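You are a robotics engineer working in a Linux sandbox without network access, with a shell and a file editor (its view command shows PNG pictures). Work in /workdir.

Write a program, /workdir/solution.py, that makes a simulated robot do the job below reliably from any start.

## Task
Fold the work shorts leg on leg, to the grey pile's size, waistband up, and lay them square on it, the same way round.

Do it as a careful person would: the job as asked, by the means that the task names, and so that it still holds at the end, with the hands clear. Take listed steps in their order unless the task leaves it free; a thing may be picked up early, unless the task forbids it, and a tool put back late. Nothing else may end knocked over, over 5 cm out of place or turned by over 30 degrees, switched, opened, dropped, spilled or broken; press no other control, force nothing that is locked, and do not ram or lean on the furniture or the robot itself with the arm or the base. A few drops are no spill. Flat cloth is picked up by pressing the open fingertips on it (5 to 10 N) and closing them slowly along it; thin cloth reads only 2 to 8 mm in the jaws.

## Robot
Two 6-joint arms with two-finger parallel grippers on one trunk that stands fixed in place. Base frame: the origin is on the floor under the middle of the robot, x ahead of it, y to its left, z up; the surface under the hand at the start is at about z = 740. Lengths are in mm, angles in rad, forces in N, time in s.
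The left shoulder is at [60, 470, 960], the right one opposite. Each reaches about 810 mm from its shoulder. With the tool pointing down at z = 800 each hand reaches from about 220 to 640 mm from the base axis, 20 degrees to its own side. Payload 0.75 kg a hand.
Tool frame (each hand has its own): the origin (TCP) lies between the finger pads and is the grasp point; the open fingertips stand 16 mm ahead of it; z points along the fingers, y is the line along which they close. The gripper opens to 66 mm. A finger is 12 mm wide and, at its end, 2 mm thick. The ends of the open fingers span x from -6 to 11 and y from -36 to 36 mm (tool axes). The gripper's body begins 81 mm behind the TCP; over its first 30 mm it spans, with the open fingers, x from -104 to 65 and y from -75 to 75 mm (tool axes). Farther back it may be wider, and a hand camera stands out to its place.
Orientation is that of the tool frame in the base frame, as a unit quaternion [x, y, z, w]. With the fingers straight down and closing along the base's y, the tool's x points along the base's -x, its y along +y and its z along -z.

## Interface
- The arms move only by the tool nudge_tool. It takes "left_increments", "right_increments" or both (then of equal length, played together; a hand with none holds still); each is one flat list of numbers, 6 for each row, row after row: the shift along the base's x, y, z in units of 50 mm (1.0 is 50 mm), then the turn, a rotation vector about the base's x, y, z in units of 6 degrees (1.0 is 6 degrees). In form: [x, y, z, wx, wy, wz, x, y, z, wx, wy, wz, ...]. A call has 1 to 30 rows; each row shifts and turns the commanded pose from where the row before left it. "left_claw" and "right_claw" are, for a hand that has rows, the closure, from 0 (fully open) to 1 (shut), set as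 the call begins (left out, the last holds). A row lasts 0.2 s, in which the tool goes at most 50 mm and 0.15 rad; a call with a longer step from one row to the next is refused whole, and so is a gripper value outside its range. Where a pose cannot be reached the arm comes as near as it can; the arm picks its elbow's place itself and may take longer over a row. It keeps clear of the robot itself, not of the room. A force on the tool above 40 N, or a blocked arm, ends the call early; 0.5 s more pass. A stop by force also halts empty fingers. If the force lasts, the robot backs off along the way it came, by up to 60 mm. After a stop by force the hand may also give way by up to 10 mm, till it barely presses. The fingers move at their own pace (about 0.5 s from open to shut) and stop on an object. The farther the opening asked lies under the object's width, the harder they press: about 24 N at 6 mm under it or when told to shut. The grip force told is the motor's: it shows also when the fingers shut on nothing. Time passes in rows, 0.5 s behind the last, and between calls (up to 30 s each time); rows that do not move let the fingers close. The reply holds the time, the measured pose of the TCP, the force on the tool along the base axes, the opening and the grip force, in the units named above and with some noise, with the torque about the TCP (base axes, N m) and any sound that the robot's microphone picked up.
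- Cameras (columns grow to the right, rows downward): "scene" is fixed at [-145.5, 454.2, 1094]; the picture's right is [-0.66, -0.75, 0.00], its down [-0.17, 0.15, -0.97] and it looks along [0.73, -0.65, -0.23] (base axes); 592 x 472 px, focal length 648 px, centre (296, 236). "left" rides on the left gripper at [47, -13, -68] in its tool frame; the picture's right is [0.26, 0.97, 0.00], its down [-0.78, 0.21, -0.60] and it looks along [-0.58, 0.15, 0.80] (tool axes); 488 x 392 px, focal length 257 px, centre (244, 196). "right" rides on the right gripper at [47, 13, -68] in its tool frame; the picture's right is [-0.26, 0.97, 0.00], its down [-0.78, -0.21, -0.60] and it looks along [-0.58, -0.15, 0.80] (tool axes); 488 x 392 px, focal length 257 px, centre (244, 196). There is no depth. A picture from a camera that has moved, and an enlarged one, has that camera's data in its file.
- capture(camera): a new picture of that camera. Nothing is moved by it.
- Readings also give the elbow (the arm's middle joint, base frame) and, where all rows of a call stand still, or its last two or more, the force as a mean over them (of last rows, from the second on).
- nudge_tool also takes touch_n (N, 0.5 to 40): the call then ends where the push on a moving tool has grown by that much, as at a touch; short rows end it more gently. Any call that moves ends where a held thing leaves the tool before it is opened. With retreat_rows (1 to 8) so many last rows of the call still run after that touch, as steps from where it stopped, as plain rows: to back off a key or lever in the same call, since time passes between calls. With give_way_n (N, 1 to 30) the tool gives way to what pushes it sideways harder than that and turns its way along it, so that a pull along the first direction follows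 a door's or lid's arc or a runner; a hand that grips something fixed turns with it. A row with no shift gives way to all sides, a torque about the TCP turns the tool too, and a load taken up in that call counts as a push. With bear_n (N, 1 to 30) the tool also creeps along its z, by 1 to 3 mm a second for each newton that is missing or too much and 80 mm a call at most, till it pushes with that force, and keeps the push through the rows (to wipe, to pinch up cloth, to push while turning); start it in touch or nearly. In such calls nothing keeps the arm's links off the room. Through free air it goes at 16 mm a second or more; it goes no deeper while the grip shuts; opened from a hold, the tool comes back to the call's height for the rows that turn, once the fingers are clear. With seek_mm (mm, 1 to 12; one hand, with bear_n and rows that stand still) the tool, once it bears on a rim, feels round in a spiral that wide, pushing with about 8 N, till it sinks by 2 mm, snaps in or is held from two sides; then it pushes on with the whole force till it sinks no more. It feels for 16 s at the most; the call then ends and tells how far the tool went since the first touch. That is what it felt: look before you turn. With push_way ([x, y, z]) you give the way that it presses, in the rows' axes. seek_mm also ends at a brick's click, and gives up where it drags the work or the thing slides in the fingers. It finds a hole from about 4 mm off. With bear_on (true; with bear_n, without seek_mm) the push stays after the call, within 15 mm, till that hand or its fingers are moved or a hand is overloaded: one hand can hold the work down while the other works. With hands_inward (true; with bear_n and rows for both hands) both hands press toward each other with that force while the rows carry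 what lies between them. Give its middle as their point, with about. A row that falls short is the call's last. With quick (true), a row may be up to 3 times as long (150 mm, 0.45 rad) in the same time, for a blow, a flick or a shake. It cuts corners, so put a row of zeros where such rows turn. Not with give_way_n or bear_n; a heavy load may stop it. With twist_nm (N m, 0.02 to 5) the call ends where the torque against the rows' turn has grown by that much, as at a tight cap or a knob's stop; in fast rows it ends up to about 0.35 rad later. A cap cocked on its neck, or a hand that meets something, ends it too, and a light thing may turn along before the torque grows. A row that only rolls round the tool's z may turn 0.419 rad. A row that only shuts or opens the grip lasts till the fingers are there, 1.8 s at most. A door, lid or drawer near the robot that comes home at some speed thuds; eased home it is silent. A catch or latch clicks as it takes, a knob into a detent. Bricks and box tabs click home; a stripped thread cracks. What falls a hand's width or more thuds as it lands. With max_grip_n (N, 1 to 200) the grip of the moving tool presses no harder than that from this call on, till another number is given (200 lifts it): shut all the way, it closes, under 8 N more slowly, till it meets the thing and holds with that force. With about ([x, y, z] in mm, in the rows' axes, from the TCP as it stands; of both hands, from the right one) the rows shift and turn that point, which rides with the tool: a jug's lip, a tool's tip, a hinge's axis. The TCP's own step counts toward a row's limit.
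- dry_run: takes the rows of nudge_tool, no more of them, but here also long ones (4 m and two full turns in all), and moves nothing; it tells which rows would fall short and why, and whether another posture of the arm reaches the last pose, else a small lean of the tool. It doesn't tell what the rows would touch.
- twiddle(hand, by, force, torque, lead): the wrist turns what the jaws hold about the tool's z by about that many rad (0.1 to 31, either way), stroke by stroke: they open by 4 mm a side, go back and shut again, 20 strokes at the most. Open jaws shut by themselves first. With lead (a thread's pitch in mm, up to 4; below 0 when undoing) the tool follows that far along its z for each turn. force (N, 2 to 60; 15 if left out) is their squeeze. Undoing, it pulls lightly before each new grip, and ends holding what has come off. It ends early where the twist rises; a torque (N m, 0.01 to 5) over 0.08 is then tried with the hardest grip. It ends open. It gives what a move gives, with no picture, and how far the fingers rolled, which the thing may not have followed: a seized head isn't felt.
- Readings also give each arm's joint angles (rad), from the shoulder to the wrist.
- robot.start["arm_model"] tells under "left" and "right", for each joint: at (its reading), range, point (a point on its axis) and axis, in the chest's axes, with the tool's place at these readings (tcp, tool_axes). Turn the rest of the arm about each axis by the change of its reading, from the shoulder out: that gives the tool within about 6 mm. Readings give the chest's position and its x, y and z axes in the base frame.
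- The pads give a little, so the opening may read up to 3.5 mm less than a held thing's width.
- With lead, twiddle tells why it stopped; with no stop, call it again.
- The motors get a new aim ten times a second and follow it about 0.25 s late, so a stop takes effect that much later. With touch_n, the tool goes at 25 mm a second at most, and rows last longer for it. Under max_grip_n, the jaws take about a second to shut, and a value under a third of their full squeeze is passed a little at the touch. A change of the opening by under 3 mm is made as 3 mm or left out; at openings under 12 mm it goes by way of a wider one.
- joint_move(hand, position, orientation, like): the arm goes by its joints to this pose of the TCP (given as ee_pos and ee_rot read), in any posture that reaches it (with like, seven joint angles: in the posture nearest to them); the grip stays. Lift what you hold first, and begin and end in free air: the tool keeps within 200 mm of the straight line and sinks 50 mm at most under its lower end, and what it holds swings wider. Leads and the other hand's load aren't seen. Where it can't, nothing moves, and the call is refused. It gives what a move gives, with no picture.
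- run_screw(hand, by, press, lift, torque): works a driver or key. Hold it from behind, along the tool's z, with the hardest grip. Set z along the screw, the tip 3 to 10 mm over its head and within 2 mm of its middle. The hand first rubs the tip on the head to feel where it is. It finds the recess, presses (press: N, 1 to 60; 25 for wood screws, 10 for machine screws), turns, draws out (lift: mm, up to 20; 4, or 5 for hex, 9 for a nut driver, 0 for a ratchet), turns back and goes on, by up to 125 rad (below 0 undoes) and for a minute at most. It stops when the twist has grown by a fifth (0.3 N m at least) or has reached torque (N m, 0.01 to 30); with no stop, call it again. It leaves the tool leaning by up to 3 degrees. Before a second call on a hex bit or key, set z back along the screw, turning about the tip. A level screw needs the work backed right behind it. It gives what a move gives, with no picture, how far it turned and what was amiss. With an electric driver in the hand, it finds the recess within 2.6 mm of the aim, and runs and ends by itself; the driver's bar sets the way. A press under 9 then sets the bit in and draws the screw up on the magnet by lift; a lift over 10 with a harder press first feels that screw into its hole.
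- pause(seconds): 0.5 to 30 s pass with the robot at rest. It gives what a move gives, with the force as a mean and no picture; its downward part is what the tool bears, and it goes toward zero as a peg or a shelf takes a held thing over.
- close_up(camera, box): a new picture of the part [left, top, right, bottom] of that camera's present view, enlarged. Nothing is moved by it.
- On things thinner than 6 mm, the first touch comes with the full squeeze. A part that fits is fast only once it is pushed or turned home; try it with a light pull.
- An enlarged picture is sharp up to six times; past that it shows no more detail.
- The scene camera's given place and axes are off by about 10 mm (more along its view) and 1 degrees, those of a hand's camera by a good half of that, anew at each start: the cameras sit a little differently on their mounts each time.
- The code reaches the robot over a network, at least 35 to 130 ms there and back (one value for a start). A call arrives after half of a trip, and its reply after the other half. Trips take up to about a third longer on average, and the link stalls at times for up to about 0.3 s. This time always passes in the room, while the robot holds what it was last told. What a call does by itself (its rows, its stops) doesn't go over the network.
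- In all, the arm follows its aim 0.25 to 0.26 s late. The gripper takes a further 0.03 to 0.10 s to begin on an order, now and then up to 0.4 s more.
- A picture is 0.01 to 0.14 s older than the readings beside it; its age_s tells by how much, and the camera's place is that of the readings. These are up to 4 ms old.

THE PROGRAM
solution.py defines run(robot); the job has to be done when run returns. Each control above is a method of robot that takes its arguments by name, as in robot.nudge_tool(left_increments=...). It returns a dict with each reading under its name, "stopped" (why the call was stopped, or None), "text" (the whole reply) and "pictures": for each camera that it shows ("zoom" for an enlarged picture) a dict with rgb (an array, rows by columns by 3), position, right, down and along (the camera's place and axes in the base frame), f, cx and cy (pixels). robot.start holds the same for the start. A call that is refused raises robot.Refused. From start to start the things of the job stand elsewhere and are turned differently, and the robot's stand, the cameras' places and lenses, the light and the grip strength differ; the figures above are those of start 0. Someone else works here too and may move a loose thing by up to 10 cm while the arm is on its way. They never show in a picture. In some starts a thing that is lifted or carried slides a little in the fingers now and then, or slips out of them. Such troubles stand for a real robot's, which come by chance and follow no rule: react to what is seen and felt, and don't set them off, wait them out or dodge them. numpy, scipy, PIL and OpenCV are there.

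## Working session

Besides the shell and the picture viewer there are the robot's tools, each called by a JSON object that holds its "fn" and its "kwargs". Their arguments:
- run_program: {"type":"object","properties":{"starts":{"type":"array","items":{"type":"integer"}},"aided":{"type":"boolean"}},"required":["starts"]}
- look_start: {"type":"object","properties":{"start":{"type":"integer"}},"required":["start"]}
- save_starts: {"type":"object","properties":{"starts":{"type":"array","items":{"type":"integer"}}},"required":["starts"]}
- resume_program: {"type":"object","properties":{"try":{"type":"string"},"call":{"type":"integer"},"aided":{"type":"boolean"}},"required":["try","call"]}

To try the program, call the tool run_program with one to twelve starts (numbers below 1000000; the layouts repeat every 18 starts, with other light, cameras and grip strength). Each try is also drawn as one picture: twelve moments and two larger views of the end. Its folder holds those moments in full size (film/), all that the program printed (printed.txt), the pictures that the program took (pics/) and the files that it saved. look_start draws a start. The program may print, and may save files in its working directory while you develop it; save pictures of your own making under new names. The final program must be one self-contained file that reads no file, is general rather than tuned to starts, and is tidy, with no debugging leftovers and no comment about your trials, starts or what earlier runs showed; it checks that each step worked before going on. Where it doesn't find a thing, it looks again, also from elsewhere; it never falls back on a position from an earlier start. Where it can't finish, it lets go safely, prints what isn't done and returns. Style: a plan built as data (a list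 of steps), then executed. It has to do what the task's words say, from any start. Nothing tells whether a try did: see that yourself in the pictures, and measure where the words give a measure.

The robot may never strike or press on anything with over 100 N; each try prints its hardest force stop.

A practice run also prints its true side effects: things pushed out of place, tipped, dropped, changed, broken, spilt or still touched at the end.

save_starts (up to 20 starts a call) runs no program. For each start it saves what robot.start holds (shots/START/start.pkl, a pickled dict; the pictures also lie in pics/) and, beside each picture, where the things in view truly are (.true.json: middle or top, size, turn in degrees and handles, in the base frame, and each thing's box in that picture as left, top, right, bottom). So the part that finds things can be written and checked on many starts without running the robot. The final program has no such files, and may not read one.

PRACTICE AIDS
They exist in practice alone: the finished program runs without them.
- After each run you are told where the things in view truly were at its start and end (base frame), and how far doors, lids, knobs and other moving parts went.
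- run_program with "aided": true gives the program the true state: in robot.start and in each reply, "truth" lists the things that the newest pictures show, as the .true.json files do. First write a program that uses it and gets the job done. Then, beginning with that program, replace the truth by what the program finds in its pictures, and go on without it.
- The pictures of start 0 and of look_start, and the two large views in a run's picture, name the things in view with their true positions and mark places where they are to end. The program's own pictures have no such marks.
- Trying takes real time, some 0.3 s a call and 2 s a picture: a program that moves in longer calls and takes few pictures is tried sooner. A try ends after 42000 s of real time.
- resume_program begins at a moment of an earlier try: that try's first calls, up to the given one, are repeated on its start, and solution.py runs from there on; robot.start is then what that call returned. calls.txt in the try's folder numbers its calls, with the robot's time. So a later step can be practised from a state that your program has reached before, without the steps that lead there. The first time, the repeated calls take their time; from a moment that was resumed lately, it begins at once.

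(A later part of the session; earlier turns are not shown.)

```bash
cd /workdir && cat dev/hooks.py; for f in tmp/mk.sh tmp/res.sh tmp/sl.sh tmp/lv.sh tmp/hv.sh tmp/pv.py tmp/mont.py tmp/x1.py; do echo "=== $f"; cat $f; done; ls
```

```text
# ======== development hooks (not part of the final program)
import json, pickle, traceback
np.set_printoptions(precision=1, suppress=True, linewidth=200)
def log(*a):
    with open('log.txt','a') as f: print(*a,file=f)
Frame.__repr__=lambda s:'(%.0f,%.0f,%.1f)'%(*s.origin,s.angle)
LAYOUT={0:(378.1,176.9),1:(335.6,108.5),2:(335.4,109.5),3:(318.1,154.3),4:(423.7,249.8),5:(311.9,165.7),6:(387.7,316.0),7:(332.1,120.1),8:(330.4,123.2),9:(335.5,109.3),10:(326.3,134.6),11:(367.8,198.1),12:(328.8,127.9),13:(328.6,128.8),14:(327.8,129.8),15:(323.9,140.3),16:(273.6,91.3),17:(434.5,233.2)}
ZS={1:1007.5,2:1044.9,9:1016.3,12:1046.6,13:992.1,14:1009.7}
VARIANTS={}; STOP=None; RESUME=None; CUR={}
class Spy:
    def __init__(s,r): s.r=r; s.start=r.start; s.Refused=r.Refused; s.n=0; s.truth={}
    def call(s,name,**a):
        s.n+=1; r=getattr(s.r,name)(**a)
        for t in r.get('truth') or []: s.truth[t['name']+('L' if t['name']=='folded shorts' and t['centre'][2]<755 else '')]=t
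        if name=='capture':
            with open('caps.jsonl','a') as f: f.write(json.dumps({'n':s.n,'cam':a['camera'],'step':CUR.get('step'),'errors':CUR['job'].arms.errors,**{k:v for k,v in {**CUR['job'].arms.reply,**r}.items() if k not in('pictures','text')}},default=lambda o:np.array(o).tolist())+'\n')
        if name in('nudge_tool','joint_move'):
            A=CUR['job'].arms; old=A.reply; A.reply=r; hs=[h for h in HANDS if h+'_increments' in a or a.get('hand')==h]
            tag=','.join('%s=%s'%(k,v) for k,v in a.items() if k in('bear_n','max_grip_n',hs[0]+'_claw'))
            log('#%d t=%.0f %s %s'%(s.n,r['time'],name[0],tag),*['%s %s F=%s w=%s g=%s'%(h[0],A.tip(h),np.array(r[h+'_wrist_force']).round(),r[h+'_width'],r[h+'_gripper_force']) for h in hs],r['stopped'] or '',*['SHORT '+l[:200] for l in r['text'].split('\n') if 'out of reach' in l]); A.reply=old
        return r
    def __getattr__(s,name): return lambda **a:s.call(name,**a)
def tell(tag=''):
    T=CUR['spy'].truth; t=T.get('work shorts')
    if t and tag!='low': log('   TRUTH',tag,np.array(t['own_corners']).astype(int).tolist(),'neck',t['neck'],'top',t['top_z'],'open',t['lies_open'],'piles',[(*T[k]['centre'][:2],T[k]['yaw']+90) for k in('folded shorts','folded shortsL') if k in T])
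    if t and 'folded shorts' in T and tag in('END','the shorts'):
        F=Frame(*T['folded shorts']['centre'][:2],T['folded shorts']['yaw']+90); f=lambda p:np.rint(F.to_local(np.array(p))).astype(int).tolist()
        log('   INPILE',tag,'corners',f(t['corners']),'own',f(t['own_corners']),'neck',f(t['neck']),'top',t['top_z'])
def spy_on(cls,name,show):
    f=getattr(cls,name)
    def g(*a,**k):
        r=f(*a,**k); show(r,*a,**k); return r
    setattr(cls,name,g)
spy_on(Arms,'locate',lambda r,s,h,sh,g,**k:(log('   LOCATED',sh.colour,r[0],'guess',g),tell()))
spy_on(Shape,'fit',lambda r,s,p,*a:CUR.get('step')!='survey' and log('   fit',s.colour,len(p),r[0],round(r[1],2)))
spy_on(Arms,'settle',lambda r,s,st,*a:log('   settled',*['%s want %s err %s %s'%(h[0],p[0],s.tip(h)-p[0],np.degrees((s.pose(h)[1]*p[1].inv()).as_rotvec())) for h,p in st.items()]))
spy_on(Job,'find_waistband',lambda r,s:(log('   NECK',r),tell()))
def held(r,s,*a):
    s.arms.robot.capture(camera='scene'); tell(a[1])
    if CUR['step']=='lay_on_pile': s.arms.snap(LEFT)
spy_on(Job,'check_hold',held)
spy_on(Arms,'lower',lambda r,s,st,**k:(log('   lowered',r),[s.snap(h) for h in st],tell('low')))
spy_on(Job,'lay_on_pile',lambda r,s:(s.arms.robot.capture(camera='scene'),tell('END')))
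spy_on(Job,'survey',lambda r,s:log('   CAL',s.shorts,s.arms.errors))
spy_on(Job,'find_pile',lambda r,s:log('   BERTH',s.pile,s.berth))
def run(robot):
    spy=Spy(robot); job=Job(spy); CUR.update(spy=spy,job=job); first=0
    p=robot.start['left_ee_pos']; k=min(LAYOUT,key=lambda i:abs(np.array(LAYOUT[i])-p[:2]).sum()+abs(ZS.get(i,p[2])-p[2]))
    if RESUME:
        import base64; first,k,st,job.arms.errors=pickle.loads(base64.b64decode(RESUME))
        job.__dict__.update({a:Frame(*b[1:]) if isinstance(b,tuple) and b[0]=='F' else b for a,b in st.items()})
    globals().update(VARIANTS.get(k,{})); log('START',k,VARIANTS.get(k))
    for i,(name,step) in list(enumerate(PLAN))[first:]:
        CUR['step']=step.__name__; log('STEP',i,step.__name__,'after call',spy.n)
        pickle.dump((i,k,{a:('F',*b.origin,b.angle) if isinstance(b,Frame) else b for a,b in job.__dict__.items() if a!='arms'},job.arms.errors),open('state%d.pkl'%i,'wb'))
        try: getattr(job,step.__name__)()
        except (Unfinished,robot.Refused) as e: log('FAIL',e); print('FAIL',name,e); break
        except Exception: log('CRASH',traceback.format_exc()); print('CRASH',name); break
        if step.__name__==STOP:
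            if STOP=='lay_on_pile':
                A=job.arms; A.robot.capture(camera='scene')
                for pts in ([(139,-160),(-139,-160),(0,-190),(60,-160),(139,0),(-139,0)],[(139,160),(-139,160),(0,190),(139,0),(-139,0),(139,-40)]): A.aim(LEFT,job.pile.to_base(pts)); A.snap(LEFT)
                tell('END')
            return
    CUR['step']='withdraw'; job.withdraw(); spy.capture(camera='scene'); tell('END'); log('HOME',job.home,job.pile)
=== tmp/mk.sh
#!/bin/sh
cd /workdir; cat dev/sol.py dev/hooks.py $1 > solution.py
=== tmp/res.sh
#!/bin/sh
# res.sh RUNDIR STEP [extra python]: build a solution that resumes at that step
cd /workdir; echo "RESUME='$(base64 -w0 runs/$1/state$2.pkl)'" > tmp/var.py; echo "$3" >> tmp/var.py; tmp/mk.sh tmp/var.py; grep "STEP $2 " runs/$1/log.txt
=== tmp/sl.sh
#!/bin/sh
# sl.sh RUN [pattern]: condensed logs
for d in /workdir/runs/$1_start*; do echo "== $d"; grep -E "${2:-START|FAIL|CRASH|SHORT|LOCATED|NECK|TRUTH|CAL|HOME|BERTH}" $d/log.txt | cut -c1-${W:-190}; done
=== tmp/lv.sh
#!/bin/sh
# lv.sh RUNDIR...: last two left views in pile frame + hang and end scene crops
cd /workdir; python3 - "$@" <<'P'
import sys; sys.path.insert(0,'tmp')
from pv import *
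ims=[]
for d in sys.argv[1:]:
    C=caps('runs/'+d); L=[c for c in C if c['cam']=='left' and c['step'] in('lay_on_pile','return_pile')]; R=[c for c in L if c['step']=='return_pile']; L=[R[0],R[-1]] if R else L[-2:]
    ims+=[top(c,pileframe(c),788,(-190,190,-210,210),1.0) for c in L]
    S=[c for c in C if c['cam']=='scene' and c['step']=='lay_on_pile'][:2]
    for c,box in zip(S,((300,40,592,400),(280,190,592,420))): ims.append(np.array(Image.open(c['file']).convert('RGB').crop(box).resize((420,380),Image.LANCZOS)))
save(ims,4)
P
for d in "$@"; do grep -E "INPILE|FAIL|CRASH|SHORT|stopped" runs/$d/log.txt | cut -c1-220; done
=== tmp/hv.sh
#!/bin/sh
# hv.sh RUNDIR...: calibrated base-frame views after first lay and after tow
cd /workdir; python3 - "$@" <<'P'
import sys,os; sys.path.insert(0,'tmp')
from pv import *
ims=[]
for d in sys.argv[1:]:
    C=[c for c in caps('runs/'+d) if c['cam']=='right' and c['right_ee_pos'][2]>930]
    for st in os.environ.get('ST','lay_leg_on_leg make_room').split():
        L=[c for c in C if c['step']==st]
        ims.append(top(L[0],Frame(0,0,0),746,(150,830,-430,370),2.0) if L else np.zeros((340,400,3),'u1'))
save(ims,4)
P
=== tmp/pv.py
"""pv.py cols rundir:n[:z] ... : calibrated top views in the true pile frame (or BOX=base), with truth overlays"""
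import sys,json,glob,os; sys.path.insert(0,'/workdir/dev'); sys.path.insert(0,'/workdir/tmp')
from sol import *
from PIL import Image
def load(f):
    p={k:(np.array(v) if isinstance(v,list) else v) for k,v in json.load(open(f[:-4]+'.json')).items()}
    p['rgb']=np.array(Image.open(f).convert('RGB')); return p
def caps(d):
    C=[json.loads(l) for l in open(d+'/caps.jsonl')]; F=[f for f in sorted(glob.glob(d+'/pics/*.png')) if not os.path.basename(f).startswith('000')]
    F=F[-len(C):]
    for c,f in zip(C,F): c['file']=f; assert c['cam'] in f,(c['cam'],f)
    return C
def T(c,name): return sorted([t for t in c.get('truth') or [] if t['name']==name],key=lambda t:-t['centre'][2])
def pileframe(c):
    P=T(c,'folded shorts'); return Frame(*P[0]['centre'][:2],P[0]['yaw']+90) if P else None
def top(c,F,z,box=(-200,200,-220,220),s=1.0):
    v=View(c['cam'],load(c['file']),c); e=np.array(c['errors'][c['cam']])
    U,V=np.meshgrid(np.arange(0,489,8.),np.arange(0,393,8.)); px=np.c_[U.ravel(),V.ravel()]
    L=F.to_local(v.on_plane(px,z,e)); ok=np.abs(L).max(1)<900
    to=lambda L:np.c_[(box[3]-np.atleast_2d(L)[:,1])/s,(box[1]-np.atleast_2d(L)[:,0])/s]
    H=cv2.findHomography(px[ok]-.5,to(L[ok]))[0]
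    im=cv2.warpPerspective(v.rgb,H,(int((box[3]-box[2])/s),int((box[1]-box[0])/s)),flags=cv2.INTER_CUBIC)
    im=np.clip(im*(150/np.percentile(im,80)),0,255).astype('u1')
    for t,col in zip(T(c,'folded shorts'),((255,255,0),(255,128,0))):
        f=Frame(*t['centre'][:2],t['yaw']+90); cv2.polylines(im,[np.rint(to(F.to_local(f.to_base([(139,158.5),(-139,158.5),(-139,-158.5),(139,-158.5)])))).astype('i4')],True,col,1)
    for t in T(c,'work shorts'):
        for p,col in [(p,(255,0,255)) for p in t['corners']]+[(p,(255,0,0)) for p in t['own_corners']]+[(t['neck'],(0,255,255))]:
            cv2.circle(im,tuple(int(x) for x in to(F.to_local(p))[0]),3,col,-1)
    cv2.putText(im,c['file'][5:].replace('/pics',''),(5,12),0,.4,(255,255,255))
    return im
def save(ims,c):
    while len(ims)%c: ims.append(ims[0]*0)
    Image.fromarray(np.vstack([np.hstack(ims[i:i+c]) for i in range(0,len(ims),c)])).save('/workdir/tmp/m1.png')
if __name__=='__main__':
    ims=[]
    for a in sys.argv[2:]:
        d,n,*z=a.split(':'); c=[c for c in caps('runs/'+d) if c['n']==int(n)][0]
        ims.append(top(c,pileframe(c),float(z[0]) if z else 785,s=0.85))
    save(ims,int(sys.argv[1]))
=== tmp/mont.py
from PIL import Image, ImageDraw
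import sys
def mont(files,out,cols,w=None,labels=None):
    ims=[Image.open(f).convert('RGB') for f in files]
    if w: ims=[im.resize((w,int(im.height*w/im.width))) for im in ims]
    W=max(i.width for i in ims);H=max(i.height for i in ims)
    rows=(len(ims)+cols-1)//cols
    M=Image.new('RGB',(W*cols,H*rows))
    for k,im in enumerate(ims):
        if labels: ImageDraw.Draw(im).text((3,3),str(labels[k]),fill=(255,255,0))
        M.paste(im,((k%cols)*W,(k//cols)*H))
    M.save(out)
if __name__=='__main__':
    out=sys.argv[1];cols=int(sys.argv[2]);w=int(sys.argv[3]);f=sys.argv[4:]
    mont(f,out,cols,w or None,[x[-28:] for x in f])
=== tmp/x1.py
def probe(job,tag):
    A=job.arms; A.robot.capture(camera='scene'); A.snap(LEFT); t=CUR['spy'].truth['work shorts']; l,r=A.tip(LEFT),A.tip(RIGHT); a=bearing(l-r)
    f=lambda p,o:[int(x) for x in (*turned((np.array(p)-o)[:2],-a),p[2]-o[2])]
    log('   PROBE %-10s'%tag,'waist',*[f(p,l) for p in t['own_corners'][2:]],'neck',f(t['neck'],l),'hem',*[f(p,r) for p in t['own_corners'][:2]],'span',int(np.linalg.norm(l-r)),'w',A.width(LEFT),A.width(RIGHT))
_ch=Job.check_hold
def ch(s,hands,what):
    if CUR['step']!='lay_leg_on_leg': return _ch(s,hands,what)
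    A=s.arms; P={h:A.pose(h) for h in HANDS}; u=unit(at_height(P[LEFT][0]-P[RIGHT][0],0)); a=bearing(u); v=heading(a+90)
    def go(st,tag): A.move([st],step=20,wait=4); probe(s,tag)
    probe(s,'base')
    go({LEFT:(P[LEFT][0],leaned(P[LEFT][1],22,a))},'lean+22'); go({LEFT:P[LEFT]},'back')
    go({RIGHT:(P[RIGHT][0]+u*40,P[RIGHT][1])},'slack40'); go({RIGHT:(P[RIGHT][0]-u*12,P[RIGHT][1])},'taut12'); go({RIGHT:P[RIGHT]},'back')
    for tag,d in (('shake z',np.array([0,0,-1.])),('shake v',v),('shake u',-u)):
        r=np.r_[d*45/50,0,0,0]; A.play({h:[r,-r,r,-r,r,-r]+[r*0]*8 for h in HANDS}); probe(s,tag)
    raise Unfinished('probe done')
Job.check_hold=ch
Job.withdraw=lambda s:None
dev
pics
runs
shots
solution.py
start0
tmp
```

```bash
cd /workdir && sed -n 310,645p dev/sol.py
```

```text
    def edge(self, border, z, errors):
        """A border as points and outward normals in a level plane."""
        pixels, normals = border
        points = self.on_plane(pixels, z, errors)
        tangents = self.on_plane(pixels + normals[:, ::-1] * [1, -1], z, errors) - points
        return points, turned(tangents / np.linalg.norm(tangents, axis=1, keepdims=True), -90)

    def fingertip_misfit(self, corners, errors):
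        """How far the fingertips show from where the camera's errors would put them, in pixels."""
        offset, mount = camera_mount(self.hand)
        tips = np.array([[5.5, -HALF_OPENING * SIDE[self.hand] * s, 0] for s in (-1, 1)])
        rays = (tips - offset - errors[9:12]) @ Rotation.from_rotvec(np.radians(errors[6:9])).as_matrix() @ mount
        return (self.centre + self.focal * rays[:, :2] / rays[:, 2:] / (1 + errors[12] / 100) - corners).ravel()


class Shape:
    """A known outline that can be fitted to edges seen on the bench."""

    def __init__(self, corners, colour, z, ground=("wood",)):
        self.colour, self.z, self.ground = colour, z, ground
        corners = np.array(corners, float)
        points, normals = [], []
        for a, b in zip(corners, np.roll(corners, -1, 0)):
            count = max(1, round(np.linalg.norm(b - a) / 2))
            points += list(np.linspace(a, b, count, endpoint=False))
            normals += [turned(unit(b - a), -90)] * count
        self.points, self.normals = np.array(points), np.array(normals)
        self.tree = cKDTree(np.c_[self.points, 25 * self.normals])

    def match(self, frame, points, normals, gate):
        """For each edge point the outline point that it belongs to, and whether it lies within the gate."""
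        local, facing = frame.to_local(points), turned(normals, -frame.angle)
        index = self.tree.query(np.c_[local, 25 * facing])[1]
        near = np.linalg.norm(local - self.points[index], axis=1) < gate
        return index, near & ((facing * self.normals[index]).sum(1) > 0.7)

    def gaps(self, frame, points, index):
        return ((frame.to_local(points) - self.points[index]) * self.normals[index]).sum(1)

    def search(self, points, normals, angles):
        """A rough frame: each pair of like-facing edge and outline points votes for a place."""
        thin = max(1, len(points) // 250)
        points, normals, best = points[::thin], normals[::thin], (-1, None)
        for angle in angles:
            seen, known = np.nonzero(normals @ turned(self.normals[::3], angle).T > 0.96)
            places = points[seen] - turned(self.points[::3], angle)[known]
            votes, xs, ys = np.histogram2d(*places.T, bins=(np.arange(0, 900, 8), np.arange(-600, 900, 8)))
            votes = cv2.GaussianBlur(votes, (0, 0), 0.8)
            i, j = np.unravel_index(votes.argmax(), votes.shape)
            if votes[i, j] > best[0]:
                best = votes[i, j], Frame(xs[i] + 4, ys[j] + 4, angle)
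        return best[1]

    def fit(self, points, normals, angles):
        """The best frame, and the share of the outline that the edges bear out."""
        if len(points) < 60:
            return None, 0.0
        frame = self.search(points, normals, angles)
        for gate in (35, 25, 18, 14):
            index, near = self.match(frame, points, normals, gate)
            if near.sum() < 40:
                return None, 0.0
            frame = Frame(*least_squares(lambda x: self.gaps(Frame(*x), points[near], index[near]),
                                         [*frame.origin, frame.angle], loss="soft_l1", f_scale=2).x)
        seen = cKDTree(frame.to_local(points[near])).query(self.points)[0] < 14
        pinned = np.linalg.eigvalsh(self.normals[seen].T @ self.normals[seen])[0] > 25
        return frame, seen.mean() * pinned


OPEN_SHORTS = Shape(OPEN_OUTLINE, "green", CLOTH)
HALVED_SHORTS = Shape(HALVED_OUTLINE, "green", CLOTH + 2)
PILE = Shape(PILE_OUTLINE, "grey", PILE_EDGE)
FOLDED_SHORTS = Shape(FOLDED_OUTLINE, "green", PILE_TOP + 16, ("wood", "grey"))


def calibrate(views):
    """Both arms' errors and the open shorts' frame that best explain all the views, and how well each agrees."""
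    borders = [tuple(part[::3] for part in view.border(OPEN_SHORTS)) for view in views]
    own = {hand: [view for view in views if view.hand == hand] for hand in HANDS}
    tips = {hand: fingertip_pixels(own[hand]) for hand in HANDS}

    def unpack(x):
        return {LEFT: x[:13], RIGHT: x[13:26]}, Frame(*x[26:])

    def misfit(x, matches):
        errors, frame = unpack(x)
        parts = [OPEN_SHORTS.gaps(frame, view.on_plane(pixels[near], CLOTH, errors[view.hand]), index[near]) / 5
                 for view, (pixels, _), (index, near) in zip(views, borders, matches)]
        parts += [own[hand][0].fingertip_misfit(tips[hand], errors[hand]) / 4 for hand in HANDS]
        return np.concatenate(parts + [errors[hand] / ERROR_SIZE for hand in HANDS])

    edges = [view.edge(border, CLOTH, np.zeros(13)) for view, border in zip(views, borders)]
    frames = [OPEN_SHORTS.fit(*edge, range(-24, 25, 3))[0] for edge in edges]
    if any(frame is None for frame in frames):
        return None, None, [0.0]
    x = np.r_[np.zeros(26), np.median([[*frame.origin, frame.angle] for frame in frames], 0)]
    for gate in (20, 20, 12, 8):
        matches = [OPEN_SHORTS.match(frame, *edge, gate) for frame, edge in zip(frames, edges)]
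        x = least_squares(misfit, x, loss="soft_l1", args=(matches,), max_nfev=12).x
        errors, frame = unpack(x)
        edges = [view.edge(border, CLOTH, errors[view.hand]) for view, border in zip(views, borders)]
        frames = [frame] * len(views)
    return errors, frame, [OPEN_SHORTS.match(frame, *edge, 8)[1].mean() for edge in edges]


def waistband_middle(points, normals, hem):
    """The frame at the middle of the waistband's edge, pointing away from the lifted hem; None if unclear."""
    far = points[np.linalg.norm(points - hem[:2], axis=1) > 150]
    if len(far) < 100:
        return None
    frame = Frame(*hem[:2], bearing(far.mean(0) - hem[:2]))
    for _ in range(2):
        local, facing = frame.to_local(points), turned(normals, -frame.angle)
        band = local[(facing[:, 0] > 0.62) & (local[:, 0] > 120) & (local[:, 0] < 520) & (abs(local[:, 1]) < 260)]
        if len(band) < 80:
            return None
        near = np.ones(len(band), bool)
        for gate in (25, 12, 6, 5):
            curve = np.polynomial.Polynomial.fit(band[near, 1], band[near, 0], 4)
            near = abs(curve(band[:, 1]) - band[:, 0]) < gate
        ys = np.linspace(band[near, 1].min(), band[near, 1].max(), 200)
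        run = np.r_[0, np.cumsum(np.hypot(np.diff(curve(ys)), np.diff(ys)))]
        y = np.interp(run[-1] / 2, run, ys)
        middle = frame.to_base([curve(y), y])
        frame = Frame(*hem[:2], frame.angle - np.degrees(np.arctan((curve(y + 60) - curve(y - 60)) / 120)))
    return Frame(*middle, frame.angle) if abs(run[-1] - WAIST) < 30 else None


# ---------------------------------------------------------------- moving and looking

class Arms:
    """Moves the hands and takes pictures, allowing for the arms' errors."""

    def __init__(self, robot):
        self.robot, self.reply = robot, robot.start
        self.errors = {hand: np.zeros(13) for hand in HANDS}

    def read_pose(self, hand):
        rotation = Rotation.from_quat(self.reply[hand + "_ee_rot"])
        return np.array(self.reply[hand + "_ee_pos"], float), rotation

    def pose(self, hand):
        tcp, rotation = self.read_pose(hand)
        turn, shift = joint_shift(joint_axes(hand, read_joints(hand, self.reply)), self.errors[hand][:6])
        return turn @ (tcp + rotation.apply(TIP)) + shift, Rotation.from_matrix(turn) * rotation

    def tip(self, hand):
        return self.pose(hand)[0]

    def width(self, hand):
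        return self.reply[hand + "_width"]

    def pressing(self, hand):
        return self.reply[hand + "_wrist_force"][2] > 9

    def as_read(self, hand, tip, rotation):
        """The TCP and rotation that the arm reads when it truly has this pose."""
        axes = joint_axes(hand, solve_joints(hand, tip, rotation)[0])
        turn, shift = joint_shift(axes, -self.errors[hand][:6])
        return turn @ (tip - rotation.apply(TIP)) + shift, Rotation.from_matrix(turn) * rotation

    def play(self, rows, claw=None, **options):
        """Plays the rows of each hand; False if they were cut short."""
        for first in range(0, len(next(iter(rows.values()))), 30):
            call = {hand + "_increments": np.ravel(rows[hand][first:first + 30]).tolist() for hand in rows}
            if claw is not None:
                call.update({hand + "_claw": claw for hand in rows})
            self.reply = self.robot.nudge_tool(**call, **options)
            if self.reply["stopped"] or "out of reach" in self.reply["text"]:
                return False
        return True

    def hold(self, hands, count, **options):
        return self.play({hand: np.zeros((count, 6)) for hand in hands}, **options)

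    def move(self, stations, step=40, wait=0, **options):
        """Moves the hands together through stations, each of which gives a pose for every moving hand."""
        now = {hand: self.read_pose(hand) for hand in stations[0]}
        rows = {hand: [] for hand in now}
        for station in stations:
            goal = {hand: self.as_read(hand, *station[hand]) for hand in now}
            legs = {hand: (goal[hand][0] - now[hand][0], (goal[hand][1] * now[hand][1].inv()).as_rotvec())
                    for hand in now}
            count = 1 + int(max(max(np.linalg.norm(shift) / step, np.linalg.norm(turn) / 0.12)
                                for shift, turn in legs.values()))
            for hand, (shift, turn) in legs.items():
                rows[hand] += [np.r_[shift / 50, np.degrees(turn) / 6] / count] * count
            now = goal
        return self.play({hand: rows[hand] + [np.zeros(6)] * wait for hand in rows}, **options)

    def settle(self, station, tolerance=3.0):
        """Works off the sag and friction that keep the hands from their poses."""
        for _ in range(4):
            off = {hand: pose for hand, pose in station.items()
                   if np.linalg.norm(pose[0] - self.tip(hand)) > tolerance
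                   or np.degrees((pose[1] * self.pose(hand)[1].inv()).magnitude()) > 0.4 * tolerance}
            if not off or any(map(self.pressing, off)) or not self.move([off], step=20):
                return

    def swing(self, hand, tip, rotation):
        """Takes an empty hand to a pose by its joints."""
        tcp, read = self.as_read(hand, np.asarray(tip, float), rotation)
        q, side = solve_joints(hand, tcp + read.apply(TIP), read)[0], SIDE[hand]
        like = [side * q[0], q[1], 0, q[2], side * q[3], q[4], side * q[5]]
        self.reply = self.robot.joint_move(hand=hand, position=tcp.tolist(), orientation=read.as_quat().tolist(),
                                           like=[float(angle) for angle in like])

    def rest(self, hand):
        self.swing(hand, REST[hand], fingers_down(0))

    def snap(self, hand):
        reply = self.robot.capture(camera=hand)
        return View(hand, reply["pictures"][hand], {**self.reply, **reply})

    def edges(self, hand, shape):
        """The edges of the shape's colour in a new picture, as points and normals at the shape's height."""
        view = self.snap(hand)
        return view.edge(view.border(shape), shape.z, self.errors[hand])

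    def aim(self, hand, points, height=1140):
        """Takes the camera where the most of these bench points show past the fingers."""
        middle = (points.min(0) + points.max(0)) / 2
        offset, mount = camera_mount(hand)
        hidden, joints = finger_mask(hand), read_joints(hand, self.reply)
        toward = unit(SHOULDER[hand][:2] - middle)
        best = None
        for back, drop, spin in product((0, 60, 120, 200), (0, 50), range(-180, 180, 15)):
            tip, rotation = camera_pose(hand, at_height(middle + back * toward, height - drop), middle, spin)
            if not reachable(hand, tip, rotation) or tip[0] < 260:
                continue
            rays = (np.c_[points, np.full(len(points), CLOTH)] - tip - rotation.apply(offset)) @ rotation.as_matrix() @ mount
            u, v = (np.array([244, 196]) + 257 * rays[:, :2] / rays[:, 2:]).T.astype(int)
            shown = (abs(u - 244) < 225) & (abs(v - 196) < 178) & ~hidden[v.clip(0, 391), u.clip(0, 487)]
            score = shown.mean() - 0.0007 * back - 0.012 * abs(solve_joints(hand, tip, rotation)[0] - joints).sum()
            if best is None or score > best[0]:
                best = score, tip, rotation
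        if best is None:
            raise Unfinished("the camera cannot be brought over the work")
        self.swing(hand, *best[1:])

    def locate(self, hand, shape, guess, views=2, spread=24):
        """Finds a shape near a guessed frame. Returns its frame and the edges seen."""
        points, normals, unseen = np.zeros((0, 2)), np.zeros((0, 2)), np.ones(len(shape.points), bool)
        for count in range(1, views + 3):
            outline = guess.to_base(shape.points)
            self.aim(hand, np.r_[outline[::20], outline[unseen][::2]])
            seen = self.edges(hand, shape)
            points, normals = np.r_[points, seen[0]], np.r_[normals, seen[1]]
            frame, share = shape.fit(points, normals, guess.angle + np.arange(-spread, spread + 1, 3))
            if share > 0.8 or share > 0.45 and count >= views:
                return frame, (points, normals)
            if share > 0.25:
                guess = frame
            if len(points):
                unseen = cKDTree(points).query(guess.to_base(shape.points))[0] > 15
        raise Unfinished(f"the {shape.colour} shorts cannot be made out")

    def lower(self, station, claw=0.0, clearance=12):
        """Brings the hands down to just over their poses; False if they meet something on the way."""
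        near = {hand: (tip + [0, 0, clearance], rotation) for hand, (tip, rotation) in station.items()}
        for hand, (tip, rotation) in near.items():
            self.swing(hand, *stretched(hand, tip + [0, 0, 95], rotation))
        self.move([{hand: stretched(hand, tip + [0, 0, 35], rotation) for hand, (tip, rotation) in near.items()}],
                  claw=claw)
        self.move([near], step=20)
        self.settle(near)
        return all(self.tip(hand)[2] < near[hand][0][2] + 6 for hand in near)

    def pinch(self, hands, force):
        """Presses the fingertips on the cloth and closes them along it."""
        self.hold(hands, 13, bear_n=force, **PRESS_DOWN)
        self.hold(hands, 6, bear_n=force, claw=1, max_grip_n=60, **PRESS_DOWN)
        self.hold(hands, 2, claw=1, max_grip_n=200)

    def shift(self, ways, step=20, **options):
        """Moves each hand through offsets from where it stands."""
        poses = {hand: self.pose(hand) for hand in ways}
        self.move([{hand: stretched(hand, poses[hand][0] + offset, poses[hand][1]) for hand, offset in zip(ways, offsets)}
                   for offsets in zip(*ways.values())], step=step, **options)

    def lift(self, hands, height):
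        """Raises the hands; after pressing, the first move is partly spent on easing the press."""
        goal = {hand: stretched(hand, self.tip(hand) + [0, 0, height], self.pose(hand)[1]) for hand in hands}
        self.move([goal], step=20)
        if any(self.tip(hand)[2] < goal[hand][0][2] - 0.4 * height for hand in hands):
            self.move([goal], step=20)

    def slide(self, hand, path, force, away=0):
        """Presses the open fingertips down, draws them along a path of poses and lifts them off."""
        self.hold([hand], 9, bear_n=force, **PRESS_DOWN)
        start = self.tip(hand)
        stations = [{hand: (at_height(tip, start[2]), rotation)} for tip, rotation in path]
        self.move(stations, step=12, wait=2, bear_n=force, **PRESS_DOWN)
        lag = at_height(path[-1][0] - self.tip(hand), 0)
        if np.linalg.norm(lag) > 6:
            self.move(stations[-1:], step=12, wait=2, bear_n=force, **PRESS_DOWN)
        slid, back = self.tip(hand) - start, -lag.clip(-25, 25) + away
        self.shift({hand: [back + [0, 0, 2 * force], back + [0, 0, 2 * force + 110]]}, step=25)
        return slid


def push_path(start, goal, count=8):
    """Frames along which the pile, which only slides square to its pushed edge, gets from start to goal.

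    Each comes with the shift of the fingers along that edge which makes the pile turn as needed.
    """
    chord = goal.origin - start.origin
    sign = np.sign(chord[1])
    first, last = (frame.left[:2] * sign * np.linalg.norm(chord) for frame in (start, goal))
    square, cube = 3 * chord - 2 * first - last, first + last - 2 * chord
    path = []
    for s in np.linspace(0, 1, count + 1):
        speed, bend = first + 2 * square * s + 3 * cube * s * s, 2 * square + 6 * cube * s
        curvature = (speed[0] * bend[1] - speed[1] * bend[0]) / np.linalg.norm(speed) ** 3
        path.append((Frame(*(start.origin + first * s + square * s * s + cube * s ** 3), bearing(speed * sign) - 90),
                     sign * curvature * 140 ** 2))
    return path


def push_strain(start, goal):
    """The largest shift of the fingers that the path from start to goal asks for."""
    return max(abs(shift) for _, shift in push_path(start, goal))


# ---------------------------------------------------------------- the job

HEM_FORCE, NECK_FORCE, FOLD_FORCE, TOW_FORCE = 18, 12, 18, 9
LAY_ANGLE, LAY_DRAG = 42.0, 55.0
SEAM_DEPTH, EDGE_DEPTH = 36.0, 40.0
LAY_ROLL, LAY_HEIGHT = 18.0, 18.0
PICK_LEAN, FOLD_SHIFT = 38, {LEFT: 0, RIGHT: 0}
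SEAM_AT, WAIST_AT = 153.0, 136.0
LAY_PATH = [(225, 20, 38), (152, 42, 44), (136, 4, 20), (80, 0, 5), (25, 0, 0)]
# By the side that the pile is pushed from: the fingertips' y in its frame, that edge's slant, and the range of their x.
PUSHED_EDGE = {1: (160, 0, -65, 55), -1: (-150, -3, -50, 12)}
```

```bash
cd /workdir && tmp/hv.sh 029_start19 029_start21 029_start22 029_start24 029_start25 029_start28 && cp tmp/m1.png tmp/m2.png && python3 tmp/x1.py 2>/dev/null; ls runs | tail -20; nproc
```

```text
023_start4
023_start6
023_start7
024_start11
024_start13
024_start4
024_start6
025_start13
025_start4
026_start13
027_start13
028_start13
029_start19
029_start21
029_start22
029_start24
029_start25
029_start28
030_start24
031_start25
2
```

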